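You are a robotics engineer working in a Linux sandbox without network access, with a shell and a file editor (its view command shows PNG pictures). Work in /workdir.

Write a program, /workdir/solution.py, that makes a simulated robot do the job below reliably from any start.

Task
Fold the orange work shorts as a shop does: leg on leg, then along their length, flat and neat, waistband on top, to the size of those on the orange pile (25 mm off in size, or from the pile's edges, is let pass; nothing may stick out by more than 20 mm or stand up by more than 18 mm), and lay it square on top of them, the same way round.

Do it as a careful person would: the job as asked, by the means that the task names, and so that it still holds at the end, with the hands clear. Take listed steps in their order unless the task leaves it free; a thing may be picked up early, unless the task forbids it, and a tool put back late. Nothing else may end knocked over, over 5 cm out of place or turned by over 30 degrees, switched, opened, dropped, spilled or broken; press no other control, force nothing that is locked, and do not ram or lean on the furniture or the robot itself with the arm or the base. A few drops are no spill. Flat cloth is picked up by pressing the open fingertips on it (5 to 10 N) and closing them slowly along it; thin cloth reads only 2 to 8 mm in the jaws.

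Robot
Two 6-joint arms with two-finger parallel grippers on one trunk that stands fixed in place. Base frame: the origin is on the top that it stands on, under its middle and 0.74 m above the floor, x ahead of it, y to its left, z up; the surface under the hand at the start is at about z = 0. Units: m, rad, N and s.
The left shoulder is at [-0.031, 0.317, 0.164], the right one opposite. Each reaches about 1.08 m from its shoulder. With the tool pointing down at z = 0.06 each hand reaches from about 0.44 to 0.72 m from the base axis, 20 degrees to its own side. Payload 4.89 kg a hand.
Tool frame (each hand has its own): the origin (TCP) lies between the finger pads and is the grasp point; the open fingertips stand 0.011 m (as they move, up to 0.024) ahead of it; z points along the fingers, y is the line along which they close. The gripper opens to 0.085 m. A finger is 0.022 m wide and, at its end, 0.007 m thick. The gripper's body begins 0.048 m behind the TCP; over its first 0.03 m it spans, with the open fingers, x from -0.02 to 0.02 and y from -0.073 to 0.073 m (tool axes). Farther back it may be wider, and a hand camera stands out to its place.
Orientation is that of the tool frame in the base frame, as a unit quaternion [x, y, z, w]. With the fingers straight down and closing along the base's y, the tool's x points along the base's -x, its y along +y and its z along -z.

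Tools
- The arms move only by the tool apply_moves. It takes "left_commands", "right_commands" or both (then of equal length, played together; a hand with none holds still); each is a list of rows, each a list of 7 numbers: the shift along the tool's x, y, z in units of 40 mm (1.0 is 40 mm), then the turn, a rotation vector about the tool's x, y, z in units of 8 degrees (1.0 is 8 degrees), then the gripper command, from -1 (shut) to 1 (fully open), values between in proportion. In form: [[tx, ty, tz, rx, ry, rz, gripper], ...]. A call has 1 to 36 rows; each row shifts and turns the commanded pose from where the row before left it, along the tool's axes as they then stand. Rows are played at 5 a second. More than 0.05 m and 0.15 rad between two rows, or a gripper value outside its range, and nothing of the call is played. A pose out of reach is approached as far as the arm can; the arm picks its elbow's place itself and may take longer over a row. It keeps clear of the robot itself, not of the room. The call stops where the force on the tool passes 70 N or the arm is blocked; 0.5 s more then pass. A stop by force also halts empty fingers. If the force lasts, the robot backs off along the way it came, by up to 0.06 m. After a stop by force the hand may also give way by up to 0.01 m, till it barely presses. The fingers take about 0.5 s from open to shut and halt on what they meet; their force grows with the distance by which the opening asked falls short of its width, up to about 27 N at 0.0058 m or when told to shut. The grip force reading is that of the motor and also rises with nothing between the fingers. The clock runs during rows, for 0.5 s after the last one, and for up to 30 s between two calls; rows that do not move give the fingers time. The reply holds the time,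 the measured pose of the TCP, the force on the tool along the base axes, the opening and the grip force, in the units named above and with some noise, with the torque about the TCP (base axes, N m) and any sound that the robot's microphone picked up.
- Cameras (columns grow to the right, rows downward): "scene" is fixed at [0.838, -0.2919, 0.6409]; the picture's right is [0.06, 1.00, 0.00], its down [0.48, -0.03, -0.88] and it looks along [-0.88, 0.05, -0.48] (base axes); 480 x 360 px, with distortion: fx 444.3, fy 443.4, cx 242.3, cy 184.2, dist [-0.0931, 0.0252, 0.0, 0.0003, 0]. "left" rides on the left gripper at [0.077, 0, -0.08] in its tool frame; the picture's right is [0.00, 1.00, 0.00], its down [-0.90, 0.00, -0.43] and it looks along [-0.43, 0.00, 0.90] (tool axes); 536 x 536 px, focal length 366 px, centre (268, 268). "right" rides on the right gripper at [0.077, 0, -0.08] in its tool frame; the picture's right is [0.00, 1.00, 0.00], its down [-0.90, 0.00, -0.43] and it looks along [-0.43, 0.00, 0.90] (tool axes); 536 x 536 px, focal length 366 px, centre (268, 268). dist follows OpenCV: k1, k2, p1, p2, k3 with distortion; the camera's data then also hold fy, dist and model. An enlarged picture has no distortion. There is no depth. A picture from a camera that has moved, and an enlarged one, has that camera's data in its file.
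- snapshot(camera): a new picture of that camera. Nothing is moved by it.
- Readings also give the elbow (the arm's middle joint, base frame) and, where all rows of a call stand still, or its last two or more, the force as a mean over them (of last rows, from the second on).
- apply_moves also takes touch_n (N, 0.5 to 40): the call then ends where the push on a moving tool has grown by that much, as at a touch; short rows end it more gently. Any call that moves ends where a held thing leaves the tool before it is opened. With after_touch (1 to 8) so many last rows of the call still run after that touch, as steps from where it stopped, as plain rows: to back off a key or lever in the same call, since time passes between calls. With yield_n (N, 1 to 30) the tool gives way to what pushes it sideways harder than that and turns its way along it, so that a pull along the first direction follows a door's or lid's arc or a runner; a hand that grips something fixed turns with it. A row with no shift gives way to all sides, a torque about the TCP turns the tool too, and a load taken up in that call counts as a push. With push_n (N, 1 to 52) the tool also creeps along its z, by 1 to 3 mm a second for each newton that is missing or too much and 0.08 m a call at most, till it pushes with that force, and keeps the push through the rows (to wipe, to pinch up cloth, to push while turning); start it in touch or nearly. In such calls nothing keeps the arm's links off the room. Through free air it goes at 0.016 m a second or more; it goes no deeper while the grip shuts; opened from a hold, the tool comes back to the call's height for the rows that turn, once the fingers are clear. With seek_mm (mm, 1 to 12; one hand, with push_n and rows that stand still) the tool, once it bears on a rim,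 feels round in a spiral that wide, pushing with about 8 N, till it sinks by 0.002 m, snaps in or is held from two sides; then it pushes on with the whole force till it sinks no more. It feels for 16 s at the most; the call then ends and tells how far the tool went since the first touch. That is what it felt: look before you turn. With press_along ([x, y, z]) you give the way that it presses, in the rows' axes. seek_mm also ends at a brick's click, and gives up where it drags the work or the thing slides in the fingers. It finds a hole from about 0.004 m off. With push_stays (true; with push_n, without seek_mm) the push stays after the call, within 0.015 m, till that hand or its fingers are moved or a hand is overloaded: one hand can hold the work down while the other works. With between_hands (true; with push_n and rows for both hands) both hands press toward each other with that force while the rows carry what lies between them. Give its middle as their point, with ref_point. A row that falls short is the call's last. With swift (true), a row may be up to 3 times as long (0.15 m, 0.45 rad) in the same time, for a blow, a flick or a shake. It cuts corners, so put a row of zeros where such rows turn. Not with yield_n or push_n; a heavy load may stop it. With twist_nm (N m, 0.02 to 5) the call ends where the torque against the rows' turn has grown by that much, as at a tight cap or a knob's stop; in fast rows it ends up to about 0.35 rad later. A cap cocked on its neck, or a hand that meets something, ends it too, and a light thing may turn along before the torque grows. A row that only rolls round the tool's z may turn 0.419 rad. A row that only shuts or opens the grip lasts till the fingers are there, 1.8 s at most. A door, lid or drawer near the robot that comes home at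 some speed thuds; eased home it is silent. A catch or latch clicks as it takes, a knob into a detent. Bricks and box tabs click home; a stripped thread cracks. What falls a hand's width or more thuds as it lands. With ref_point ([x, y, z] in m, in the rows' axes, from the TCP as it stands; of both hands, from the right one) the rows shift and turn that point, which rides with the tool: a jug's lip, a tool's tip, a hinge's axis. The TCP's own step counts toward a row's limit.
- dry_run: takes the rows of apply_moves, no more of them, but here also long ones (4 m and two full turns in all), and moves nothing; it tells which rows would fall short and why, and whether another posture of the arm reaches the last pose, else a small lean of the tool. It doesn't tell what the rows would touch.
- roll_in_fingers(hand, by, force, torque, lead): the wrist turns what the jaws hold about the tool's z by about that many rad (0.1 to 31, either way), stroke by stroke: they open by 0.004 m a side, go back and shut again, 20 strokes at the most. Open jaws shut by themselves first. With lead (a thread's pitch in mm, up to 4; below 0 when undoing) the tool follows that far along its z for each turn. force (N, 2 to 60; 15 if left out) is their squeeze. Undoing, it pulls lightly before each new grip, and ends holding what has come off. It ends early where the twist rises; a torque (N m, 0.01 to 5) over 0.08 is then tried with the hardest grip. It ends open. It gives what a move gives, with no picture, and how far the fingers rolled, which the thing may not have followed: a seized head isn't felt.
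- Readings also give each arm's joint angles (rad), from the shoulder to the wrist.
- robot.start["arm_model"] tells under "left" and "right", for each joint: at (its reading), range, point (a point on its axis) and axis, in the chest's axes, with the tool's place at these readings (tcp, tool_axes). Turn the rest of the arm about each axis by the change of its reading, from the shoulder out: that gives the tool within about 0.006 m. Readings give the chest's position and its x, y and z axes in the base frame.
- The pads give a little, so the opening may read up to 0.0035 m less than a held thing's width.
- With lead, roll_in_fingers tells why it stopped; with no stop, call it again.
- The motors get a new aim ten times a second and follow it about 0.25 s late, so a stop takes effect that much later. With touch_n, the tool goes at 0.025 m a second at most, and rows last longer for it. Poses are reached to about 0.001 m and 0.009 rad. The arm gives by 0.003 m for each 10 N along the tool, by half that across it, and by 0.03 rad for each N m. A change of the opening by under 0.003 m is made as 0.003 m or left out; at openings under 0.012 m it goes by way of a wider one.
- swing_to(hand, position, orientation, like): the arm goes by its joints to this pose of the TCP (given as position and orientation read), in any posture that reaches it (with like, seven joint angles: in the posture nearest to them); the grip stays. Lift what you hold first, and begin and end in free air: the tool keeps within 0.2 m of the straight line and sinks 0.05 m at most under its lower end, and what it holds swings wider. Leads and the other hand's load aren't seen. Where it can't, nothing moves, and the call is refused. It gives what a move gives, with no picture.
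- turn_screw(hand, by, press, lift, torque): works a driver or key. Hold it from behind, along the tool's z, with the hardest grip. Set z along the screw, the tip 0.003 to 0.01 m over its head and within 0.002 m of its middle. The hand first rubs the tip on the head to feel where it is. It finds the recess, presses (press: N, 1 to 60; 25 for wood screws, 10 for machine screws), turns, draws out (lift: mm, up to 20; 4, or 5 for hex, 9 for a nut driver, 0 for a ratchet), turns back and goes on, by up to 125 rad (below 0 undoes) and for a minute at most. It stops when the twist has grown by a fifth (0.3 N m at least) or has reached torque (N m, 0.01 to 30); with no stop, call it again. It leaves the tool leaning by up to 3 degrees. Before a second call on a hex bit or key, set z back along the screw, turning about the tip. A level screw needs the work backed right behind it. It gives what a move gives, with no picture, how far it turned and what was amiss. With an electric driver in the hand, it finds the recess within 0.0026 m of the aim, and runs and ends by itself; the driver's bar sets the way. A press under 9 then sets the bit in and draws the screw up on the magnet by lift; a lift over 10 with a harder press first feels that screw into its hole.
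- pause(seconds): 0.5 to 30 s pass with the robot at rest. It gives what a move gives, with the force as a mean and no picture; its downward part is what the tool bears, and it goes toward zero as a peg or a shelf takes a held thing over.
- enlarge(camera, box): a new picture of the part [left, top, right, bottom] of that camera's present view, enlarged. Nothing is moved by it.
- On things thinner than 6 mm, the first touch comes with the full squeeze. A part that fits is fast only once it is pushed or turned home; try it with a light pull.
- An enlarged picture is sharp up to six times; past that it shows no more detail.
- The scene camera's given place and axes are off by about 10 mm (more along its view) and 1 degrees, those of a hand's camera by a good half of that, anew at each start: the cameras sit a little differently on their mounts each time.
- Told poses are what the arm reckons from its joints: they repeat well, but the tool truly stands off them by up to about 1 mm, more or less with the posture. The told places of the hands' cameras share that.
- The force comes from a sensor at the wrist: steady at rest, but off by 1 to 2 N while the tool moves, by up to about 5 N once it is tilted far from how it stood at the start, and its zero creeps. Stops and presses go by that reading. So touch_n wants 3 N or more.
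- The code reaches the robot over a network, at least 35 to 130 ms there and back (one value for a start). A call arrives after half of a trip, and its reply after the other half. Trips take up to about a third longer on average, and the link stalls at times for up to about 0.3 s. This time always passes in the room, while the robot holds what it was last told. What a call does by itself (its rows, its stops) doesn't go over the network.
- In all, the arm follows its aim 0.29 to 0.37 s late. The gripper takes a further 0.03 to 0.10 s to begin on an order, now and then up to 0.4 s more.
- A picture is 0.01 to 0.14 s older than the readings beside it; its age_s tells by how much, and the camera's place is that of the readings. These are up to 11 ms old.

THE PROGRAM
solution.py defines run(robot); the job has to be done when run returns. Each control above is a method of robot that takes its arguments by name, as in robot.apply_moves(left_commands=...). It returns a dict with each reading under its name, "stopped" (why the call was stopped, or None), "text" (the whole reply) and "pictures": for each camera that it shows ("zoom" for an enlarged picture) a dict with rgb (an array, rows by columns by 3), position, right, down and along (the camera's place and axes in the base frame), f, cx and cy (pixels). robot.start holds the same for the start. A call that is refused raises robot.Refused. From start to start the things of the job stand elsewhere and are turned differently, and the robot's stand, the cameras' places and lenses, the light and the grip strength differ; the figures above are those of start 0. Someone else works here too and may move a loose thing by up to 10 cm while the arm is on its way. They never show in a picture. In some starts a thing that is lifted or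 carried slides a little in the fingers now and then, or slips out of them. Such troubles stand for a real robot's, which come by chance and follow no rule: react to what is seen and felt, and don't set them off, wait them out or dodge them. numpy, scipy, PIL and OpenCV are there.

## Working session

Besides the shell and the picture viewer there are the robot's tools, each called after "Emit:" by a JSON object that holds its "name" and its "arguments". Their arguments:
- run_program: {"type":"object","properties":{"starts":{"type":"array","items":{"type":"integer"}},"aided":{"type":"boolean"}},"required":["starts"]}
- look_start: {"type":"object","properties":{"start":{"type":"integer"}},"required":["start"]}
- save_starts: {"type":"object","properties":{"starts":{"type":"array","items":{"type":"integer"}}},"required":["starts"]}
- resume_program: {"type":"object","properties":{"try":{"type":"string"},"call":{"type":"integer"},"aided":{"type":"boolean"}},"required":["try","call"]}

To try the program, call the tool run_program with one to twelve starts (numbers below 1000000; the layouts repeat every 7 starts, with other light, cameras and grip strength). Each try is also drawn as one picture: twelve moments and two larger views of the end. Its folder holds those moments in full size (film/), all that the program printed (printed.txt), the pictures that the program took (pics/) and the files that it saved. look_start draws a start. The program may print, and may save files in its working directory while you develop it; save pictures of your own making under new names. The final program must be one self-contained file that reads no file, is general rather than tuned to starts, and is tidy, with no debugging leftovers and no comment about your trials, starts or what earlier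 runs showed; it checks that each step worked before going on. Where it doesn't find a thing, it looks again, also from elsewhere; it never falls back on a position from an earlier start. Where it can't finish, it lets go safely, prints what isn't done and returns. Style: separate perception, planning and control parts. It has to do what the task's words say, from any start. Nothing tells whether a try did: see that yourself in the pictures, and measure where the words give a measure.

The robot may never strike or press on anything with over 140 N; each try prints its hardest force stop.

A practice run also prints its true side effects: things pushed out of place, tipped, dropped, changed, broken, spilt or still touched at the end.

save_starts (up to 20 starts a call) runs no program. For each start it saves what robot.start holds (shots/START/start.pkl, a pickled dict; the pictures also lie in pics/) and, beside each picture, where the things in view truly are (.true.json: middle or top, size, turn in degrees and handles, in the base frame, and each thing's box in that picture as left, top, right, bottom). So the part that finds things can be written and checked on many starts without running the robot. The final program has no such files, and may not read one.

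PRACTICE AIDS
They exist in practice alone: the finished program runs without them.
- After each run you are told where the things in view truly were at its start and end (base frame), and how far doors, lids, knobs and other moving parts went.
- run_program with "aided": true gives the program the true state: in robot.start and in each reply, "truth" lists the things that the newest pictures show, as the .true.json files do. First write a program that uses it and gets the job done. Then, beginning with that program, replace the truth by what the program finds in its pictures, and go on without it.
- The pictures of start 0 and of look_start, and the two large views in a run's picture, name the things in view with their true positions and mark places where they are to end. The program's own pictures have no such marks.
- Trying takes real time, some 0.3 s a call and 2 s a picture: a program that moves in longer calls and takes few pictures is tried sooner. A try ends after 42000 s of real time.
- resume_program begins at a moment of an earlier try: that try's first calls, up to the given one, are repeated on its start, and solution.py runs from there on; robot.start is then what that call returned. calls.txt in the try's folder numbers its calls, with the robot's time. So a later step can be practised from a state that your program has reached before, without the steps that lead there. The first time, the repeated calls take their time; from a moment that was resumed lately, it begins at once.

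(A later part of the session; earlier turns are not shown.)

```bash
cd /workdir && cat dev/m/a_head.py dev/m/b_see.py
```

```text
"""Folds a pair of shorts as a shop does and lays them on the pile.

The shorts are untangled by their hem corners, laid flat by the waistband, folded leg on leg and then across.
Only the right arm reaches the pile, so it is slid between the arms for the laying and then back to its place.

Lengths are in metres and angles in degrees, in the base frame.
"""
import copy
from collections import namedtuple

import cv2
import numpy as np
from scipy import ndimage
from scipy.optimize import least_squares
from scipy.spatial.transform import Rotation

HANDS = ('left', 'right')
SIDE = {'left': 1, 'right': -1}
OTHER = {'left': 'right', 'right': 'left'}
OPEN = 0.085


class Mishap(Exception):
    """A step did not work, but the job can be taken up again."""


class Stuck(Exception):
    """The job cannot go on."""


# ---------------------------------------------------------------------------------------------------------------------
# Geometry
# ---------------------------------------------------------------------------------------------------------------------

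def unit(vector):
    vector = np.asarray(vector, float)
    return vector / max(np.linalg.norm(vector), 1e-9)


def bearing(vector):
    return float(np.degrees(np.arctan2(vector[1], vector[0])))


def heading(degrees):
    return np.array([np.cos(np.radians(degrees)), np.sin(np.radians(degrees))])


def left_of(vector):
    return np.array([-vector[1], vector[0]])


def wrap(degrees, period=360):
    return (degrees + period / 2) % period - period / 2


def resample(path, marks, moments):
    return np.stack([np.interp(moments, marks, column) for column in np.transpose(path)], 1)


def outline(*parts):
    """Points a centimetre apart on the line through these corners."""
    corners = np.concatenate(parts)
    run = np.r_[0, np.cumsum(np.linalg.norm(np.diff(corners, axis=0), axis=1))]
    return resample(corners, run, np.arange(0, run[-1], 0.01))


def tip_length(gap):
    """How far the fingertips stand ahead of the TCP at this opening."""
    return 0.024 - 0.0571 * (1 - np.sqrt(1 - (gap / 2 / 0.0571 - 0.109) ** 2))


class Frame:
    """Where a pair of shorts lies: u runs across from the centre seam, v from the waist edge toward the hems."""

    def __init__(self, origin, angle):
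        self.origin, self.angle = np.array(origin, float), float(angle)
        self.v = heading(angle)
        self.u = left_of(self.v)

    def at(self, uv):
        return self.origin + np.asarray(uv, float) @ np.array([self.u, self.v])

    def own(self, xy):
        return (np.asarray(xy, float) - self.origin) @ np.array([self.u, self.v]).T


# The garment in its own (u, v): the side seam when it lies flat, and the outline when it is folded.
SEAM = np.array([(0.181, 0), (0.183, 0.036), (0.211, 0.086), (0.242, 0.15), (0.263, 0.22), (0.271, 0.28),
                 (0.286, 0.32), (0.29, 0.48)])
CROTCH = 0.286
WAIST_SHAPE = outline(SEAM[3::-1] * (-1, 1), SEAM[:4])
BODY_SHAPE = outline(SEAM[6::-1] * (-1, 1), SEAM[:7])
FOLDED_SHAPE = outline([(0, 0.266), (0, 0), (0.19, 0), (0.19, 0.04), (0.205, 0.066), (0.284, 0.066), (0.3, 0.076),
                        (0.3, 0.226), (0.266, 0.266), (0, 0.266)])
FOLDED_SIZE = np.array([0.307, 0.268])
PILE_MIDDLE = np.array([0.154, 0.129])
FOLDED_THICKNESS = 0.016
PILE_HEIGHT = 0.032


def half_width(v):
    return np.interp(v, SEAM[:, 1], SEAM[:, 0])


def middle(folded):
    return folded.at(FOLDED_SIZE / 2)


def folded_about(xy, angle):
    """The frame of folded shorts that have their middle at `xy`."""
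    return Frame(xy - middle(Frame((0, 0), angle)), angle)


# ---------------------------------------------------------------------------------------------------------------------
# Perception
# ---------------------------------------------------------------------------------------------------------------------

CAMERA_PLACE = np.array([0.077, 0, -0.08])
CAMERA_AXES = np.array([[0, 1, 0], [-0.903, 0, -0.43], [-0.43, 0, 0.903]]).T


def orange(rgb):
    """Pixels of orange cloth: clearly redder than the bench, whatever the light's cast."""
    red, green, blue = np.log(cv2.GaussianBlur(rgb, (0, 0), 0.7).astype(np.float32) + 3).transpose(2, 0, 1)
    redness = red - green - 0.3 * (green - blue)
    plain = (redness < 0.3) & (red > np.log(50))
    return (redness > (np.median(redness[plain]) if plain.any() else 0.08) + 0.21) & (red > np.log(30))


class View:
    """One picture of a hand camera, with its place in the base frame."""

    def __init__(self, picture, hand, gap):
        self.rgb, self.hand, self.gap = picture['rgb'], hand, gap
        self.focal, self.centre = float(picture['f']), np.array([picture['cx'], picture['cy']], float)
        self.origin = np.array(picture['position'], float)
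        self.axes = np.array([picture['right'], picture['down'], picture['along']], float).T

    def corrected(self, error):
        """The same picture with the camera shifted and turned on its mount."""
        view = copy.copy(self)
        view.origin = self.origin + self.axes @ error[:3]
        view.axes = self.axes @ Rotation.from_rotvec(error[3:]).as_matrix()
        return view

    def pixels(self, points):
        local = (np.asarray(points, float) - self.origin) @ self.axes
        return self.centre + self.focal * local[..., :2] / np.maximum(local[..., 2:], 1e-3)

    def on_bench(self, pixels):
        flat = (np.asarray(pixels, float) - self.centre) / self.focal
        rays = np.concatenate([flat, np.ones_like(flat[..., :1])], -1) @ self.axes.T
        return self.origin - rays * self.origin[2] / rays[..., 2:]

    def clear(self):
        """Pixels that the hand's own fingers leave free."""
        mask = np.ones(self.rgb.shape[:2], np.uint8)
        inner, tip = self.gap / 2 - 0.004, tip_length(self.gap) + 0.004
        sections = ((tip, inner, inner + 0.017), (tip - 0.035, inner, inner + 0.026), (-0.045, inner, 0.08))
        for sign in (-1, 1):
            for ends in zip(sections, sections[1:]):
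                box = np.array([(x, sign * y, z) for z, *ys in ends for y in ys for x in (-0.016, 0.016)])
                local = (box - CAMERA_PLACE) @ CAMERA_AXES
                corners = self.centre + self.focal * local[:, :2] / local[:, 2:]
                cv2.fillConvexPoly(mask, cv2.convexHull(corners.astype(np.int32)), 0)
        return mask


class Grid:
    """A level map of a part of the bench; rows run along x and columns along y."""

    def __init__(self, x0, x1, y0, y1, step):
        self.corner, self.step = np.array([x0, y0]), step
        self.x, self.y = np.meshgrid(np.arange(x0, x1, step), np.arange(y0, y1, step), indexing='ij')

    def sample(self, view, image, z=0.0):
        uv = (view.pixels(np.stack([self.x, self.y, np.full_like(self.x, z)], -1)) - 0.5).astype(np.float32)
        return cv2.remap(image, uv[..., 0], uv[..., 1], cv2.INTER_LINEAR)

    def xy(self, cells):
        return self.corner + self.step * np.asarray(cells, float)[..., ::-1]

    def cells(self, xy):
        return ((np.asarray(xy, float)[..., :2] - self.corner) / self.step)[..., ::-1]


BETWEEN_ARMS = Grid(-0.1, 0.6, -0.5, 0.56, 0.002)
RIGHT_WING = Grid(-0.2, 0.57, -1.04, 0.1, 0.002)


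def grain_matches(views):
    """Spots of the bench's grain that two views share: pairs of (the view's index, their pixels in it)."""
    grid = Grid(0.12, 0.55, -0.9, 0.55, 0.0015)
    half, reach = 14, 18
    maps, valid = [], []
    for view in views:
        flat = grid.sample(view, cv2.cvtColor(view.rgb, cv2.COLOR_RGB2GRAY).astype(np.float32))
        maps.append(cv2.GaussianBlur(flat, (0, 0), 1.0) - cv2.GaussianBlur(flat, (0, 0), 8))
        bare = view.clear() & ~cv2.dilate(orange(view.rgb).astype(np.uint8), np.ones((15, 15), np.uint8))
        inside = cv2.erode(grid.sample(view, bare * 255) // 255, np.ones((2 * half + 5,) * 2, np.uint8))
        border = half + reach + 1
        valid.append(np.pad(inside[border:-border, border:-border], border))

    def window(image, spot, radius):
        return image[spot[1] - radius:spot[1] + radius + 1, spot[0] - radius:spot[0] + radius + 1]

    def summit(before, top, after):
        return 0.5 * (before - after) / (before - 2 * top + after)

    matches = []
    for i, j in zip(*np.tril_indices(len(views), -1)):
        spots = cv2.goodFeaturesToTrack(maps[i], 40, 0.05, 20, mask=valid[i] & valid[j], blockSize=9)
        here, there = [], []
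        for spot in [] if spots is None else spots.reshape(-1, 2).astype(int):
            score = cv2.matchTemplate(window(maps[j], spot, half + reach), window(maps[i], spot, half),
                                      cv2.TM_CCOEFF_NORMED)
            _, best, _, (u, v) = cv2.minMaxLoc(score)
            if best > 0.8 and min(u, v) > 0 and max(u, v) < 2 * reach:
                here.append(spot)
                there.append(spot - reach + (u + summit(*score[v, u - 1:u + 2]), v + summit(*score[v - 1:v + 2, u])))
        if here:
            matches.append([(k, views[k].pixels(np.c_[grid.xy(cells), np.zeros(len(cells))]))
                            for k, cells in ((i, here), (j, there))])
    return matches


def mount_errors(views):
    """How each hand camera sits off its told place, such that all views agree about the bench's grain."""
    matches = grain_matches(views)
    likely = np.tile([0.004] * 3 + [0.008] * 3, 2)

    def errors(x):
        return dict(zip(HANDS, (x * likely).reshape(2, 6)))

    def misfit(x):
        true = [view.corrected(errors(x)[view.hand]) for view in views]
        gaps = [(true[i].on_bench(a) - true[j].on_bench(b))[:, :2].ravel() / 0.001 for (i, a), (j, b) in matches]
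        return np.concatenate(gaps + [x])

    return errors(least_squares(misfit, np.zeros(12), loss='soft_l1').x)


class Patch:
    """One piece of orange cloth, seen from above."""

    def __init__(self, mask, grid):
        self.grid = grid
        self.points = np.stack([grid.x[mask], grid.y[mask]], 1)
        self.area = len(self.points) * grid.step ** 2
        self.contour = max(cv2.findContours(mask.astype(np.uint8), cv2.RETR_EXTERNAL, cv2.CHAIN_APPROX_NONE)[0],
                           key=len)
        self.rim = grid.xy(self.contour[:, 0])
        self.field = grid.step * (ndimage.distance_transform_edt(~mask) - ndimage.distance_transform_edt(mask))

    def outside(self, xy):
        """How far these points lie outside the cloth (below 0 inside it)."""
        places = np.moveaxis(self.grid.cells(xy)[..., ::-1], -1, 0)
        return ndimage.map_coordinates(self.field, places, order=1, mode='nearest')

    def span(self, frame, u=None, v=None):
        """From where to where the cloth reaches on the line with this u, or with this v."""
        own = frame.own(self.points)
        line = own[np.abs(own[:, 0] - u) < 0.004, 1] if v is None else own[np.abs(own[:, 1] - v) < 0.004, 0]
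        return np.array([line.min(), line.max()]) if len(line) else np.zeros(2)

    def bounds(self, frame):
        """The least and the greatest (u, v) of the cloth."""
        own = frame.own(self.rim)
        return own.min(0), own.max(0)

    def fit(self, shape, angles):
        """The frame that lays `shape` best on the rim, and the share of the shape that it then meets."""
        guesses = []
        for angle in angles:
            frame = Frame((0, 0), angle)
            least, most = self.bounds(frame)
            ends = sorted((least[0] - shape[:, 0].min(), most[0] - shape[:, 0].max()))
            origins = np.array([frame.at((u, least[1] + v)) for u in np.arange(ends[0] - 0.03, ends[1] + 0.03, 0.01)
                                for v in (0.003, 0.015)])
            costs = np.minimum(np.abs(self.outside(origins[:, None] + frame.at(shape))), 0.02).mean(1)
            guesses.append((costs.min(), *origins[costs.argmin()], angle))

        def misfit(x):
            return self.outside(Frame(x[:2] - 1, x[2] * 300 - 360).at(shape))

        fits = [least_squares(misfit, (x + 1, y + 1, (angle + 360) / 300), loss='cauchy', f_scale=0.004,
                              diff_step=5e-4, max_nfev=25) for _, x, y, angle in sorted(guesses)[:4]]
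        best = min(fits, key=lambda fit: fit.cost)
        return Frame(best.x[:2] - 1, best.x[2] * 300 - 360), float(np.mean(np.abs(best.fun) < 0.008))

    def crotch(self, frame):
        """The v of the notch between the legs, or None."""
        hull = np.sort(cv2.convexHull(self.contour, returnPoints=False), axis=0)
        notches = cv2.convexityDefects(self.contour, hull)
        for _, _, deepest, depth in [] if notches is None else notches[:, 0]:
            u, v = frame.own(self.rim[deepest])
            if depth / 256 * self.grid.step > 0.1 and abs(u) < 0.07 and 0.2 < v < 0.36:
                return v
        return None


def patches(views, z, grid=BETWEEN_ARMS):
    """The pieces of cloth at height `z`, largest first: what looks orange in every view that shows it."""
    seen, bare = np.zeros((2, *grid.x.shape), bool)
    for view in views:
        layers = grid.sample(view, np.dstack([view.clear(), orange(view.rgb)]).astype(np.uint8) * 255, z)
        shown = layers[..., 0] == 255
        seen |= shown
        bare |= shown & (layers[..., 1] < 128)
    cloth = cv2.morphologyEx((seen & ~bare).astype(np.uint8), cv2.MORPH_OPEN, np.ones((3, 3), np.uint8))
    _, labels, stats, _ = cv2.connectedComponentsWithStats(cloth)
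    areas = stats[1:, cv2.CC_STAT_AREA] * grid.step ** 2
    return [Patch(labels == 1 + i, grid) for i in np.argsort(-areas) if areas[i] > 0.004]


def far_tip(patch, direction):
    """The outermost point along `direction`, and the way from it into the cloth."""
    reach = patch.points @ direction
    tip = patch.points[reach > reach.max() - 0.003].mean(0)
    near = patch.points[np.linalg.norm(patch.points - tip, axis=1) < 0.06]
    return tip, unit(near.mean(0) - tip)


def free_waist(patch, slack):
    """The frame of the shorts if the waistband lies open, at its full width and between the arms, else None."""
    frame, match = patch.fit(WAIST_SHAPE, [*range(-45, 46, 5), *range(135, 226, 5)])
    in_reach = 0.085 < frame.origin[0] < 0.54 and abs(frame.origin[1]) < 0.1
    lacks = [2 * half_width(0) - np.ptp(patch.span(frame, v=v)) for v in (0.009, 0.025)]
    if not in_reach or lacks[0] > 0.014 + slack or min(lacks) < -0.04:
        return None
    crotch = patch.crotch(frame)
    if crotch is None:
        return frame if match > 0.7 else None
    return frame if match > 0.5 and crotch > CROTCH - 0.03 else None


def lying_flat(patch):
    """The frame of shorts that lie with the waistband toward the robot, and by how much they miss their outline."""
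    frame, _ = patch.fit(BODY_SHAPE, range(-30, 31, 5))
    crotch = patch.crotch(frame)
    if crotch is None or np.linalg.norm(frame.origin - (0.1, 0)) > 0.05 or abs(frame.angle) > 10:
        return frame, np.inf
    lacks = [half_width(v) - patch.span(frame, v=v) * (-1, 1) for v in (0.025, 0.15, 0.22, 0.28, 0.34)]
    return frame, max(np.max(lacks), CROTCH - crotch)


def along_centre_fold(patch, rough):
    """The frame of shorts that lie leg on leg: u = 0 on the centre fold and v = 0 on the waist edge."""
    vs = np.linspace(0.03, 0.23, 8)
    slope, offset = np.polyfit(vs, [patch.span(rough, v=v)[0] for v in vs], 1)
    frame = Frame(rough.at((offset, 0)), bearing(rough.v + slope * rough.u))
    waist = np.mean([patch.span(frame, u=u)[0] for u in (0.03, 0.07, 0.11, 0.14)])
    return Frame(frame.at((0, waist)), frame.angle)


def legs_aligned(patch, frame):
    """Whether the outline is that of one half of the shorts."""
    excess = [patch.span(frame, v=v)[1] - half_width(v) for v in (0.15, 0.22, 0.28, 0.34)]
    least, most = patch.bounds(frame)
    return min(excess) > -0.025 and max(excess) < 0.035 and least[0] > -0.025 and abs(most[1] - SEAM[-1, 1]) < 0.04


def folded_to_size(patch, frame):
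    """Whether the outline is that of the shorts on the pile."""
    least, most = patch.bounds(frame)
    return np.all(np.abs(most - least - FOLDED_SIZE - (0.004, 0)) < (0.022, 0.018)) and least.min() > -0.018


def lies_square(patch, pile):
    """Whether the cloth keeps to the pile's edges and to its size."""
    least, most = patch.bounds(pile)
    return max(*-least, *(most - FOLDED_SIZE)) < 0.02 and max(most - least - FOLDED_SIZE) < 0.024


def mottling(view):
    """The fine pattern in a picture, evened out in contrast."""
    grey = np.log(view.rgb[..., :2].sum(2, dtype=np.float32) + 10)
    fine = cv2.GaussianBlur(grey, (0, 0), 0.7) - cv2.GaussianBlur(grey, (0, 0), 4)
    return fine / np.sqrt(cv2.GaussianBlur(fine ** 2, (0, 0), 3) + 1e-6)


def with_neighbours(scores):
    """Adds to each cell's score for each level the best way to it from all four sides; steps in height cost."""
    total = np.zeros_like(scores)
    for turn in range(4):
        way = np.zeros_like(np.rot90(scores, turn)[0])
        for line, summed in zip(np.rot90(scores, turn), np.rot90(total, turn)):
            way -= way.max(1, keepdims=True)
            way = line + np.maximum(np.maximum(way, ndimage.maximum_filter1d(way, 3) - 0.15), -4)
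            summed += way
    return total


def relief(views, grid, levels):
    """The height of the cloth in each cell: the level at which the views agree best about its mottling, else 0."""
    images = [np.float32(view.clear()[..., None] * np.dstack([mottling(view), orange(view.rgb), ~orange(view.rgb)]))
              for view in views]
    scores = []
    for z in levels:
        layers = [grid.sample(view, image, z) for view, image in zip(views, images)]
        pattern, cloth, bare = np.moveaxis(sum(layers), -1, 0)
        power = sum(layer[..., 0] ** 2 for layer in layers)
        shared, whole = (cv2.GaussianBlur(part, (0, 0), 0.003 / grid.step)
                         for part in (pattern ** 2 - power, np.maximum(cloth + bare - 1, 1) * power))
        scores.append(shared / (whole + 0.01) * (cloth > 1.9) * (bare < 0.5))
    scores = np.dstack(scores)
    best = with_neighbours(scores).argmax(2)
    sure = np.take_along_axis(scores, best[..., None], 2)[..., 0] > 0.15
    return ndimage.median_filter(levels[best] * sure, 5)


def raised_share(views, frame):
    """How much of the waistband's middle stands high off the bench, as it does where one ply is turned over."""
    grid = Grid(frame.origin[0], frame.origin[0] + 0.14, frame.origin[1] - 0.13, frame.origin[1] + 0.13, 0.0015)
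    return float(np.mean(relief(views, grid, np.arange(-0.003, 0.065, 0.0015)) > 0.03))


def bumps(views, xy):
    """The highest spots (x, y, z) of the shorts on the pile at `xy`, a fingertip's width apart and highest first."""
    grid = Grid(xy[0] - 0.18, xy[0] + 0.18, xy[1] - 0.2, xy[1] + 0.2, 0.0015)
    heights = relief(views, grid, PILE_HEIGHT + np.arange(-0.005, 0.06, 0.0015))
    spots = []
    for _ in range(12):
        top = np.unravel_index(heights.argmax(), heights.shape)
        spots.append((grid.x[top], grid.y[top], heights[top]))
        heights[np.hypot(grid.x - grid.x[top], grid.y - grid.y[top]) < 0.03] = 0
    return np.array(spots)


def best_pile(views):
    """The frame of the piece that looks most like the pile, and how well it matches."""
    pieces = [patch for patch in patches(views, PILE_HEIGHT - 0.006, RIGHT_WING) if patch.area > 0.04]
    fits = [patch.fit(FOLDED_SHAPE, range(140, 221, 5)) for patch in pieces]
    return max(fits, key=lambda fit: fit[1], default=(None, 0.0))
```

```bash
cd /workdir && cat dev/m/c_plan.py dev/m/d_move.py
```

```text
# ---------------------------------------------------------------------------------------------------------------------
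# Planning
# ---------------------------------------------------------------------------------------------------------------------

ARM_BASE = {hand: np.array([0.06, 0.42 * SIDE[hand]]) for hand in HANDS}
FOLDING_PLACE = Frame((0.235, 0.265), -90)
LANE_X = 0.345
EDGE_BITE = 0.026
ALL_PLIES = dict(z=0.001, thickness=0.0066)
CROSS_FOLD = 0.251
WAIST_CREEP = np.array([0.008, 0.014])
HEM_TO_HEM = 0.7

# For a hanging length: x, y (toward the hand's own side), z and lean of the hand as it hangs, touches down and ends.
TRAILS = {0.3: [(0.35, 0.03, 0.46, 0), (0.36, 0.06, 0.35, 0), (0.41, 0.37, 0.14, 0)],
          0.52: [(0.33, 0.03, 0.68, 25), (0.35, 0.075, 0.56, 15), (0.41, 0.56, 0.2, 0)],
          HEM_TO_HEM: [(0.32, 0, 0.73, 35), (0.33, 0.14, 0.665, 25), (0.4, 0.72, 0.236, 0)]}

Grip = namedtuple('Grip', 'xy yaw gap z lean thickness', defaults=(0.0, (0, 0), 0.0))


def pose(xy=None, z=None, yaw=None, lean=None, gap=None):
    """A waypoint of the fingertips, [x, y, z, yaw, lean x, lean y, gap]; what is left out stays as it was.

    The fingers point down and the camera looks toward `yaw`; `lean` swings the fingers toward +x and +y.
    """
    parts = zip((xy, z, yaw, lean, gap), (2, 1, 1, 2, 1))
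    return np.concatenate([np.full(n, np.nan) if part is None else np.ravel(part)[:n] for part, n in parts])


def abreast(x, y, z, half, **rest):
    """A waypoint for each hand, `half` to either side of (x, y)."""
    return {hand: pose((x, y + SIDE[hand] * half), z, **rest) for hand in HANDS}


def chain(*steps):
    return {hand: [step[hand] for step in steps] for hand in steps[0]}


def inward_yaw(hand):
    return -90 * SIDE[hand]


def roomy(hand, xy, lean=(0, 0)):
    """The lean, changed as far as needed to keep the wrist off the bench's far wall and off the arm's own base."""
    lean = np.array(lean, float)
    if xy[0] > 0.5:
        lean[0] = max(lean[0], min(22, (xy[0] - 0.5) * 450))
    wrist = np.array(xy) - 0.27 * np.sin(np.radians(lean)) - ARM_BASE[hand]
    return lean - unit(wrist) * np.degrees(max(0, 0.285 - np.linalg.norm(wrist)) / 0.27)


def edge_grip(edge, inward, yaw, bite, **rest):
    """One finger beside the cloth's edge and the other `bite` inside it, so that all plies are taken."""
    gap = bite + 0.016
    return Grip(edge + (bite - gap / 2) * inward, yaw + wrap(bearing(inward) + 90 - yaw, 180), gap, **rest)


def tip_grip(hand, tip, inward):
    yaw = inward_yaw(hand) + wrap(bearing(inward) - inward_yaw(hand), 180)
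    return Grip(tip + 0.022 * inward, yaw, 0.055)


def hand_for(xy):
    return 'right' if xy[1] < 0.2 else 'left'


def heap_grip(patch, turn):
    """The hand and the grip that take tangled shorts: in their midst, and in two turns of three at a loose end."""
    tips = [far_tip(patch, heading(angle)) for angle in range(-120, 121, 30)]
    tips = [(tip, inward) for tip, inward in tips if 0.26 < tip[0] < 0.51 and abs(tip[1]) < 0.33]
    if tips and turn % 3:
        tip, inward = max(tips, key=lambda end: np.linalg.norm(end[0] - patch.points.mean(0)))
        return hand_for(tip), tip_grip(hand_for(tip), tip, inward)
    aim = np.array([0.33, 0]) + 0.12 * heading(-90 + 137 * turn) * (turn > 0)
    depth = -patch.outside(patch.points)
    inner = patch.points[depth >= min(0.033, depth.max())]
    spot = inner[np.argmin(np.linalg.norm(inner - aim, axis=1))]
    return hand_for(spot), Grip(spot, inward_yaw(hand_for(spot)), OPEN, 0.003 if patch.area < 0.07 else 0.0)


def above(hand, grip):
    return pose(grip.xy, grip.z + 0.062, grip.yaw, roomy(hand, grip.xy, grip.lean), grip.gap)


def closing(grip):
    """Down onto the cloth and slowly shut; a slight to and fro frees the plies from the bench."""
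    down = [pose(z=grip.z + height) for height in (0.03, 0.01, 0, 0)]
    shut = [pose(grip.xy + 0.0015 * sway * heading(grip.yaw), gap=grip.gap * share)
            for share, sway in ((0.75, 1), (0.5, -1), (0.25, 1), (0, -1))]
    return down + shut + [pose(grip.xy)]


def opening(held, z, away, gap):
    """From the waypoint `held`: open at height `z`, draw the fingers out by `away` and back off along them."""
    xy, back = held[:2], -np.tan(np.radians(held[4:6]))
    return [pose(z=z + 0.004), pose(z=z, gap=gap / 2), pose(gap=gap), pose(), pose(xy + away / 2, z + 0.002),
            *(pose(xy + away + back * (rise - 0.01), z + rise) for rise in (0.01, 0.035, 0.06))]


def trail_paths(holder, xy, length):
    """One hand hangs up shorts of about this length and trails them to its side, their far end between the arms.

    The other hand makes room and then comes back to look at that end.
    """
    side, watcher = SIDE[holder], OTHER[holder]
    course = resample(np.reshape(list(TRAILS.values()), (3, -1)), list(TRAILS), [length]).reshape(3, 4)
    lift = pose(0.4 * np.array(xy) + (0.2, 0.06 * side), 0.28 + 0.3 * max(0, xy[1] * side - 0.2), lean=(0, 0))
    trail = [pose((x, y * side), z, inward_yaw(holder), (0, -lean * side)) for x, y, z, lean in course]
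    return {holder: [lift, *trail], watcher: [aside(watcher), pose(), pose(), pose((0.36, 0), 0.35)]}


def aside(hand):
    return pose((0.36, 0.35 * SIDE[hand]), 0.41, inward_yaw(hand), (0, 0), OPEN)


def hanging_length(hand_place, tip):
    """The length of cloth from a hand that trails it to its far end on the bench."""
    return np.linalg.norm(hand_place[:2] - tip) + 0.5 * hand_place[2]


def draw_in(holder, held, taken):
    """Both hands bring a trail that they hold by its ends, at `held` and `taken`, in over the bench."""
    y = 0.4 * SIDE[holder]
    return {holder: pose((0.42, y), 0.17),
            OTHER[holder]: pose((0.38, np.clip(taken[1] + 0.8 * (y - held[1]), -0.2, 0.2)), 0.14, lean=(0, 0))}


def dropping(z):
    return [pose(z=z + 0.025, gap=OPEN), pose(z=z + 0.045), pose(z=z + 0.075)]


def hem_lift(holder):
    """From a trail whose far end the other hand has taken, to both hands level above the far side of the bench."""
    side = SIDE[holder]
    return {holder: [pose((0.4, 0.55 * side), 0.43), pose((0.49, 0.27 * side), 0.52, inward_yaw(holder))],
            OTHER[holder]: [pose((0.4, 0.02 * side), 0.28), pose((0.49, -0.27 * side), 0.52, 90 * side, (0, 0))]}


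def hem_lay(half):
    """Lays shorts that hang by their hems with the waistband at the far side."""
    return chain(abreast(0.53, 0, 0.476, half), abreast(0.52, 0, 0.406, half), abreast(0.21, 0, 0.236, half),
                 abreast(0.17, 0, 0.176, 0.2))


def waist_grips(patch, frame):
    """An edge grip on each end of the waistband."""
    ends = np.clip(patch.span(frame, v=0.025), -0.185, 0.185)
    grips = {}
    for hand in HANDS:
        side = SIDE[hand] * np.sign(frame.u[1])
        yaw = 0 if frame.v[0] < 0 else -180 * SIDE[hand]
        grips[hand] = edge_grip(frame.at((ends[int(side > 0)], 0.027)), -side * frame.u, yaw, 0.022)
    return grips


def waist_lift(grips):
    """Hangs the shorts by the waistband, its ends bent toward the side that will lie below."""
    half = np.linalg.norm(grips['left'].xy - grips['right'].xy) / 2 - 0.015
    return {hand: [pose(grip.xy - (0, 0.015 * SIDE[hand]), 0.1), pose((0.45, SIDE[hand] * half), 0.53, 0, (0, 0))]
            for hand, grip in grips.items()}


def waist_lay(half):
    """Draws the hanging shorts toward the robot while lowering them; at last the hands roll the band over."""
    high = chain(abreast(0.545, -0.005, 0.5, half), abreast(0.55, -0.005, 0.44, half),
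                 abreast(0.33, -0.005, 0.245, half))
    return {hand: high[hand] + [pose((0.135, SIDE[hand] * half - 0.005), 0.016, -SIDE[hand] * 180,
                                     (0, 10 * SIDE[hand]))] for hand in HANDS}


def leg_fold(patch, frame):
    """Grips on the right side seam, and the arcs that carry it onto the left one."""
    grips, arcs = {}, {}
    for hand, v, yaw, lean, last_lean in (('right', 0.1, 180, -5, 28), ('left', 0.38, 0, 5, -30)):
        least, most = patch.span(frame, v=v)
        grips[hand] = edge_grip(frame.at((least, v)), frame.u, yaw, EDGE_BITE, z=-0.001, lean=(lean, 0))
        start, goal = frame.at((least + EDGE_BITE, v)), frame.at((most - EDGE_BITE + 0.006, v))
        height = 0.425 * np.linalg.norm(goal - start)
        arcs[hand] = [pose(start + (goal - start) * (1 - np.cos(t)) / 2, 0.011 + height * np.sin(t),
                           lean=(lean, last_lean * t / np.pi)) for t in np.linspace(0, np.pi, 9)[1:]]
    return grips, arcs


def cross_fold_grips(patch, frame):
    """Grips at both ends of the line on which the legs are to fold under.

    The line slants a little, which swings the hems out to the width of the shorts on the pile.
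    """
    slope = np.clip((FOLDED_SIZE[0] - patch.bounds(frame)[1][0]) / 0.4, 0, 0.06)
    hip = patch.span(frame, v=CROSS_FOLD)[1]
    return {hand: Grip(frame.at((u, CROSS_FOLD + slope * (u - hip / 2))), bearing(frame.u), 0.06, **ALL_PLIES)
            for hand, u in (('right', 0.028), ('left', hip - 0.025))}


def packet_grips(patch, frame):
    """Edge grips at both ends of the cross fold."""
    hip = patch.span(frame, v=patch.bounds(frame)[1][1] - 0.04)[1]
    return {hand: edge_grip(frame.at((u, patch.span(frame, u=u)[1])), -frame.v, 0, 0.043, **ALL_PLIES)
            for hand, u in (('left', 0.028), ('right', hip - 0.036))}


def hang_and_lay(grips, source, target, level, drag):
    """Two moves for shorts held on the cross fold: up and round, then down, from the frame `source` to `target`.

    The hands lead as they sink, so the legs come to lie below and the waistband on top.
    """
    inner, outer = sorted(grips, key=lambda hand: source.own(grips[hand].xy)[0])
    start, line = (grips[inner].xy + grips[outer].xy) / 2, grips[outer].xy - grips[inner].xy
    half = np.linalg.norm(line) / 2 + 0.001
    first, turn = bearing(line), wrap(target.angle - source.angle)

    def bar(xy, z, share=1.0):
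        angle = first + share * turn
        ends = {inner: -heading(angle), outer: heading(angle)}
        return {hand: pose(xy + half * end, z, angle, roomy(hand, xy + half * end, -13 * share * target.v - 3 * end))
                for hand, end in ends.items()}

    u, v = source.own(start) - WAIST_CREEP
    length = FOLDED_SIZE[1] + 0.008
    hang = target.at((u, v - length - drag + 0.03))
    up = chain({hand: pose(z=0.15) for hand in HANDS}, bar(start, 0.32, 0),
               bar(np.minimum((start + hang) / 2, (0.4, np.inf)), 0.34, 0.5), bar(hang, level + length + 0.03))
    down = chain(bar(target.at((u, v - length - drag)), level + length - 0.02),
                 bar(target.at((u, v - length / 2)), level + length / 2 + 0.015),
                 bar(target.at((u, v)), level + 0.02))
    return up, down


def square_on(pile, packet, frame):
    """Where the frame of the folded shorts is to come, for them to lie in the middle of the pile."""
    return Frame(pile.at(PILE_MIDDLE - np.mean(packet.bounds(frame), axis=0)), pile.angle)


def pat(hand, xy, z, yaw, lean=(0, 0), gap=0.02, slowing=(0.012,)):
    return [pose(xy, z + 0.045, yaw, roomy(hand, xy, lean), gap), *(pose(z=z + rise) for rise in slowing), pose(z=z),
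            pose(), pose(z=z + 0.045)]


def pats(hand, corners, z):
    """Presses the cloth flat along the line through these corners, with both fingertips on that line."""
    line = outline(corners)
    count = int(np.ceil(len(line) / 5.4))
    path = []
    for i in ((np.arange(count) + 0.5) * (len(line) - 1) / count).astype(int):
        along = bearing(line[min(i + 2, len(line) - 1)] - line[max(i - 1, 0)])
        path += pat(hand, line[i], z, inward_yaw(hand) / 2 + wrap(along + 90 - inward_yaw(hand) / 2, 180))
    return path


def band_end(u):
    return [(u, -0.002), (u, 0.044)]


def flat_pats(patch, frame):
    """Presses out the pleats that the fingers left in both ends of the waistband."""
    ends = dict(zip(('right', 'left'), patch.span(frame, v=0.025)))
    return {hand: pats(hand, frame.at(band_end(u - 0.009 * SIDE[hand])), 0) for hand, u in ends.items()}


def leg_fold_pats(patch, frame):
    """Presses the centre fold, leaning away from the robot's post at the waistband, and then the side seam."""
    beside_post = [row for v in (0.018, 0.04) for row in pat('right', frame.at((0.007, v)), -0.001, 0, (-28, 0), 0.001)]
    seam = [(patch.span(frame, v=v)[1] - 0.012, v) for v in (0.01, 0.04, 0.09, 0.15)]
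    return ({'right': beside_post + pats('right', frame.at([(0.009, 0.08), (0.009, CROSS_FOLD - 0.03)]), 0)},
            {'left': pats('left', frame.at([(seam[0][0], -0.002), *seam[1:]]), 0.001)})


def bump_pats(spots):
    """Presses these spots on the pile, one after the other from left to right."""
    in_turn = spots[np.argsort(-spots[:, 1]), :2]
    return {'right': [row for xy in in_turn
                      for row in pat('right', xy, PILE_HEIGHT + 0.001, 0, gap=0.014, slowing=(0.021, 0.009))]}


def parking_place(packet):
    """Where the pile is to stand for the laying: beside the folded shorts and in reach of both hands."""
    return folded_about(np.array([LANE_X + 0.015, min(-0.14, packet.points[:, 1].min() - 0.2)]), 180)


def next_leg(pile, goal):
    """Where the next push is to leave the pile, or None at the goal. It passes the right arm's base in a lane."""
    (x, y), (goal_x, goal_y) = middle(pile), middle(goal)
    if abs(y - goal_y) < 0.03:
        return None if abs(x - goal_x) < 0.025 or min(x, goal_x) > LANE_X - 0.02 else goal
    if x < LANE_X - 0.03:
        return folded_about(np.array([LANE_X + 0.01, y + (LANE_X - x) * slant(pile)]), 180)
    lane_x = max(goal_x, LANE_X - 0.01)
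    return folded_about(np.array([lane_x, goal_y + (lane_x - goal_x) * slant(goal)]), 180)


def slant(pile):
    """The drift along y for each metre along x while the pile is pushed from its own angle to square, or back."""
    return np.tan(np.radians(wrap(pile.angle - 180) / 2))


def push_paths(pile, goal):
    """The open fingers of the right hand go down beside the pile, push it to `goal` and rise: three paths."""
    shift = pile.own(middle(goal)) - FOLDED_SIZE / 2
    axis = np.argmax(np.abs(shift))
    way = np.eye(2)[axis] * np.sign(shift[axis])
    contact = FOLDED_SIZE / 2 - way * (FOLDED_SIZE / 2 + 0.016)

    def at(share, back, z):
        frame = folded_about(middle(pile) + share * (middle(goal) - middle(pile)),
                             pile.angle + share * wrap(goal.angle - pile.angle))
        xy = frame.at(contact - back * way)
        lean = (8 if axis == 0 else 4) * (frame.at(way) - frame.origin)
        return pose(xy, z, wrap(frame.angle - 180) - 90 * (axis == 0), roomy('right', xy, lean), OPEN)

    return ([at(0, 0.02, z) for z in (0.2, 0.07, 0.03, 0.007)], [at(share, 0, 0.007) for share in np.linspace(0, 1, 6)],
            [pose(), pose(), at(1, 0.012, 0.01), at(1, 0.02, 0.04), at(1, 0.02, 0.1), pose(z=0.2)])


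def clearing_grip(pieces, pile):
    """A grip of the left hand on shorts that lie untidily on or beside the pile."""
    points = np.concatenate([piece.points[piece.outside(piece.points) < -0.02] for piece in pieces])
    off_pile = np.max(np.abs(pile.own(points) - FOLDED_SIZE / 2) - FOLDED_SIZE / 2, axis=1) > 0.05
    points = points[off_pile & (points[:, 1] > -0.2) & (points[:, 0] > 0.15) & (points[:, 0] < 0.5)]
    if len(points):
        return Grip(points[np.argmin(np.linalg.norm(points - (0.36, 0.1), axis=1))], 0, OPEN, 0.002)
    return Grip(middle(pile), 0, OPEN, PILE_HEIGHT + 0.003)


CLEARING_PATH = [pose(z=0.3), pose((0.32, 0), 0.73, -90, (0, -35)), pose((0.33, 0.14), 0.665, lean=(0, -25)),
                 pose((0.37, 0.27), 0.5, lean=(0, 0)), pose(z=0.1)]


# ---------------------------------------------------------------------------------------------------------------------
# Control
# ---------------------------------------------------------------------------------------------------------------------

ARM_GIVE = 0.0003


def tool_axes(yaw, lean):
    upright = Rotation.from_euler('z', yaw, degrees=True).as_matrix() @ np.diag([-1.0, 1.0, -1.0])
    return Rotation.from_rotvec([lean[1], -lean[0], 0], degrees=True).as_matrix() @ upright


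def tip_offset(axes, gap):
    """From the TCP to the middle between the fingertips, at the height of their lowest edge."""
    return tip_length(gap) * axes[:, 2] - [0, 0, 0.011 * abs(axes[2, 0]) + gap / 2 * abs(axes[2, 1])]


class Arms:
    """Turns waypoints into rows of apply_moves and keeps the latest readings."""

    def __init__(self, robot):
        self.robot, self.reading = robot, robot.start
        self.aim = {}
        for hand in HANDS:
            self.take_aim(hand, self.gap(hand))

    def force(self, hand):
        return np.array(self.reading[hand + '_force'], float)

    def position(self, hand):
        """Where the TCP would stand if the arm did not give under its load; the next rows go on from there."""
        force = self.force(hand)
        return self.reading[hand + '_position'] - ARM_GIVE * force * (np.linalg.norm(force) > 5)

    def axes(self, hand):
        return Rotation.from_quat(self.reading[hand + '_orientation']).as_matrix()

    def gap(self, hand):
        return float(self.reading[hand + '_finger_gap'])

    def take_aim(self, hand, gap):
        """Makes the measured pose the last waypoint; the joints tell how far round the wrist is."""
        axes, joints = self.axes(hand), self.reading[hand + '_joint angles']
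        lean = unit(axes[:2, 2]) * np.degrees(np.arccos(np.clip(-axes[2, 2], -1, 1)))
        yaw = bearing(-(tool_axes(0, lean) @ np.diag([-1.0, 1.0, -1.0])).T @ axes[:, 0])
        by_joints = SIDE[hand] * np.degrees(joints[-1] - joints[0])
        tip = self.position(hand) + tip_offset(axes, gap)
        self.aim[hand] = pose(tip, tip[2], by_joints + wrap(yaw - by_joints), lean, gap)

    def fill(self, hand, waypoints):
        filled = [self.aim[hand]]
        for waypoint in np.atleast_2d(waypoints):
            filled.append(np.where(np.isnan(waypoint), filled[-1], waypoint))
        return np.array(filled)

    def move(self, paths, speed, then=None, **options):
        """The hands pass their waypoints together, easing in and out of `speed`; the rows `then` follow."""
        paths = {hand: self.fill(hand, path) for hand, path in paths.items()}
        stride = speed / 5
        steps = np.diff(list(paths.values()), axis=1)
        rows_needed = np.maximum(np.linalg.norm(steps[..., :3], axis=2) / stride,
                                 np.linalg.norm(steps[..., 3:6], axis=2) / min(200 * stride, 22))
        marks = np.r_[0, np.cumsum(np.maximum(rows_needed.max(0), 1e-3))]
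        pace = np.r_[0.5, np.ones(max(0, int(np.ceil(marks[-1])) - 1)), 0.5]
        moments = np.cumsum(pace) * marks[-1] / pace.sum()
        then = then or {}
        still = [pose()] * max(map(len, then.values()), default=0)
        return self.play({hand: [*resample(path, marks, moments), *then.get(hand, still)]
                          for hand, path in paths.items()}, **options)

    def play(self, paths, **options):
        """One row for each waypoint, more where a step is too long. Returns why the hands stopped short, or None."""
        paths = {hand: self.fill(hand, path) for hand, path in paths.items()}
        steps = np.diff(list(paths.values()), axis=1)
        sizes = np.maximum(np.linalg.norm(steps[..., :3], axis=2) / 0.13, np.linalg.norm(steps[..., 3:6], axis=2) / 23)
        marks = np.r_[0, np.cumsum(np.floor(sizes.max(0)) + 1)]
        paths = {hand: resample(path, marks, np.arange(1, marks[-1] + 1)) for hand, path in paths.items()}
        for first in range(0, int(marks[-1]), 36):
            trouble = self.send({hand: path[first:first + 36] for hand, path in paths.items()}, options)
            if trouble:
                return trouble
        return None

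    def send(self, paths, options):
        rows = {hand + '_commands': self.rows(hand, path) for hand, path in paths.items()}
        every = np.concatenate(list(rows.values()))
        if np.linalg.norm(every[:, :3], axis=1).max() > 1.24 or np.linalg.norm(every[:, 3:6], axis=1).max() > 1.07:
            options = dict(options, swift=True)
        try:
            self.reading = self.robot.apply_moves(**rows, **options)
        except self.robot.Refused as refusal:
            return f'a move was refused ({refusal})'
        trouble = self.reading['stopped']
        for hand, path in paths.items():
            self.aim[hand] = goal = path[-1]
            tip = self.position(hand) + tip_offset(self.axes(hand), goal[6])
            if self.reading['stopped'] or np.linalg.norm(tip - goal[:3]) > 0.012:
                self.take_aim(hand, goal[6])
                trouble = trouble or f'the {hand} hand fell short'
        return trouble

    def rows(self, hand, waypoints):
        place, axes = self.position(hand), self.axes(hand)
        rows = []
        for waypoint in waypoints:
            goal = tool_axes(waypoint[3], waypoint[4:6])
            tcp = waypoint[:3] - tip_offset(goal, waypoint[6])
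            turn = Rotation.from_matrix(axes.T @ goal).as_rotvec(degrees=True)
            grip = np.clip(2 * waypoint[6] / OPEN - 1, -1, 1)
            rows.append([*(axes.T @ (tcp - place) / 0.04).tolist(), *(turn / 8).tolist(), float(grip)])
            place, axes = tcp, goal
        return rows


class Hands(Arms):
    """Handles cloth, and raises a Mishap where a move is cut short or a hand loses its hold."""

    def holds(self, hand):
        return self.aim[hand][6] == 0 and self.gap(hand) > 0.0008

    def check_holds(self):
        for hand in HANDS:
            if self.aim[hand][6] == 0 and not self.holds(hand):
                raise Mishap(f'the cloth left the {hand} hand')

    def go(self, paths, speed, then=None):
        trouble = self.move(paths, speed, then)
        if trouble:
            raise Mishap(trouble)

    def carry(self, paths, speed, then=None):
        self.go(paths, speed, then)
        self.check_holds()

    def pinch(self, grips, via=None):
        """Takes the cloth; a hand that gets too little of it tries again, wider open and pressing harder."""
        via = via or {}
        for _ in range(3):
            trouble = self.move({hand: [*via.get(hand, []), above(hand, grip)] for hand, grip in grips.items()}, 0.5,
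                                then={hand: closing(grip) for hand, grip in grips.items()})
            if any(np.linalg.norm(self.aim[hand][:3] - (*grip.xy, grip.z)) > 0.012 for hand, grip in grips.items()):
                raise Mishap(trouble)
            grips = {hand: grip._replace(gap=min(grip.gap + 0.012, OPEN), z=grip.z - 0.002,
                                         thickness=0.9 * grip.thickness)
                     for hand, grip in grips.items() if not self.holds(hand) or self.gap(hand) < grip.thickness}
            if not grips:
                return
            via = {}
        raise Mishap('the fingers got no hold of the cloth')

    def stretch(self, most, force):
        """Draws the hands apart until the cloth is taut, and returns half the distance between them."""
        def line():
            return self.aim['left'][:3] - self.aim['right'][:3]

        step = unit(line()) * max(most - np.linalg.norm(line()), 0.002) / 2
        goals = {hand: self.aim[hand][:3] + SIDE[hand] * step for hand in HANDS}
        self.move({hand: pose(goal, goal[2]) for hand, goal in goals.items()}, 0.12, touch_n=force)
        self.check_holds()
        return np.linalg.norm(line()) / 2

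    def slacken(self):
        """Eases a hard pull between the hands, or the cloth would spring aside when they let go."""
        pull = (self.force('right')[1] - self.force('left')[1]) / 2
        if pull > 8:
            ease = 1.3 * ARM_GIVE * (pull - 3)
            self.play({hand: [pose(self.aim[hand][:2] - (0, SIDE[hand] * ease)), pose()] for hand in HANDS})

    def shake(self):
        self.play({hand: [pose(self.aim[hand][:2] - (back, 0)) for back in [0.04, 0.04, 0, 0] * 2 + [0]]
                   for hand in HANDS})
        self.check_holds()

    def press(self, paths):
        """Plays these pats; a hand that has none waits aside."""
        for hand in set(HANDS) - set(paths):
            self.go({hand: [pose(z=max(self.aim[hand][2], 0.2)), aside(hand)]}, 0.6)
        if self.move({hand: [path[0] + pose((0, 0), 0.06, 0, (0, 0), 0), path[0]] for hand, path in paths.items()}, 0.5,
                     then={hand: [*path, pose(z=path[-1][2] + 0.1)] for hand, path in paths.items()}):
            self.go({hand: pose(z=0.2) for hand in paths}, 0.3)

    def let_go(self, z, away, gap):
        self.play({hand: opening(self.aim[hand], z, np.array(away[hand]), gap) for hand in HANDS})

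    def withdraw(self, hand):
        """Opens a hand and takes it aside. If it reaches across, it first draws straight back, lest the wrists hook."""
        x, y, z = self.aim[hand][:3]
        self.play({hand: [pose(gap=max(0.05, self.aim[hand][6])), pose()]})
        self.move({hand: [pose(z=max(z, 0.2)), pose((x, SIDE[hand] * max(0, y * SIDE[hand]))), aside(hand)]}, 0.5)

    def put_down(self):
        """Lowers what is still held onto the middle of the bench, lets go and takes the hands clear."""
        in_turn = sorted(HANDS, key=lambda hand: self.aim[hand][1] * SIDE[hand])
        raised = {hand: self.aim[hand][:2] for hand in in_turn if self.holds(hand) and self.aim[hand][2] > 0.13}
        if len(raised) == 1:
            self.withdraw(OTHER[next(iter(raised))])
        if raised:
            load = np.mean(list(raised.values()), axis=0)
            shift = np.clip(load, (0.33, -0.12), (0.38, 0.12)) - load
            self.move({hand: pose(xy + shift, 0.13, lean=roomy(hand, xy + shift)) for hand, xy in raised.items()}, 0.3)
            self.play({hand: dropping(0.13) for hand in raised})
        for hand in in_turn:
            self.withdraw(hand)


class Eyes:
    """Brings the hand cameras to their vantage points and takes pictures."""

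    def __init__(self, robot, arms):
        self.robot, self.arms = robot, arms
        self.errors = {hand: np.zeros(6) for hand in HANDS}

    def look(self, *hands):
        pictures = {hand: self.robot.snapshot(camera=hand)['pictures'][hand] for hand in hands}
        return [View(picture, hand, self.arms.gap(hand)).corrected(self.errors[hand])
                for hand, picture in pictures.items()]

    def look_from(self, paths):
        self.arms.move(paths, 0.6, then={hand: [pose()] for hand in paths})
        return self.look(*paths)

    def overview(self, x=0.35, y=0.0, z=0.45, via=None):
        """Two views of the place (x, y), from its left and from its right."""
        return self.look_from({hand: [*(via or {}).get(hand, []),
                                      pose((x, y + 0.15 * SIDE[hand]), z, inward_yaw(hand), (0, 0), OPEN)]
                               for hand in HANDS})

    def scan(self, xy):
        """Four close views of the place `xy`, from which heights can be told."""
        views = []
        for offset in 0.06 * np.array([(-1, -1), (-1, 1), (1, 1), (1, -1)]):
            views += self.look_from({'right': pose(xy + offset + (0, 0.035), 0.29, 90, -160 * offset - (0, 12), OPEN)})
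        return views

    def survey(self):
        """Views of the whole bench, which also tell how the cameras sit on their mounts."""
        self.errors = {hand: np.zeros(6) for hand in HANDS}
        self.arms.move({hand: pose(z=0.41, lean=(0, 0), gap=OPEN) for hand in HANDS}, 0.45)
        views = self.look_from({'left': pose((0.35, 0.2), 0.29, 40), 'right': pose((0.25, -0.62), 0.47, -90)})
        views += self.look_from({'left': pose((0.33, 0.22), 0.24, -20), 'right': pose((0.36, -0.3), 0.26, 0)})
        views += self.look_from({hand: pose((0.33, 0.22 * SIDE[hand]), 0.49, inward_yaw(hand)) for hand in HANDS})
        self.errors = mount_errors(views)
        return [view.corrected(self.errors[view.hand]) for view in views]
```

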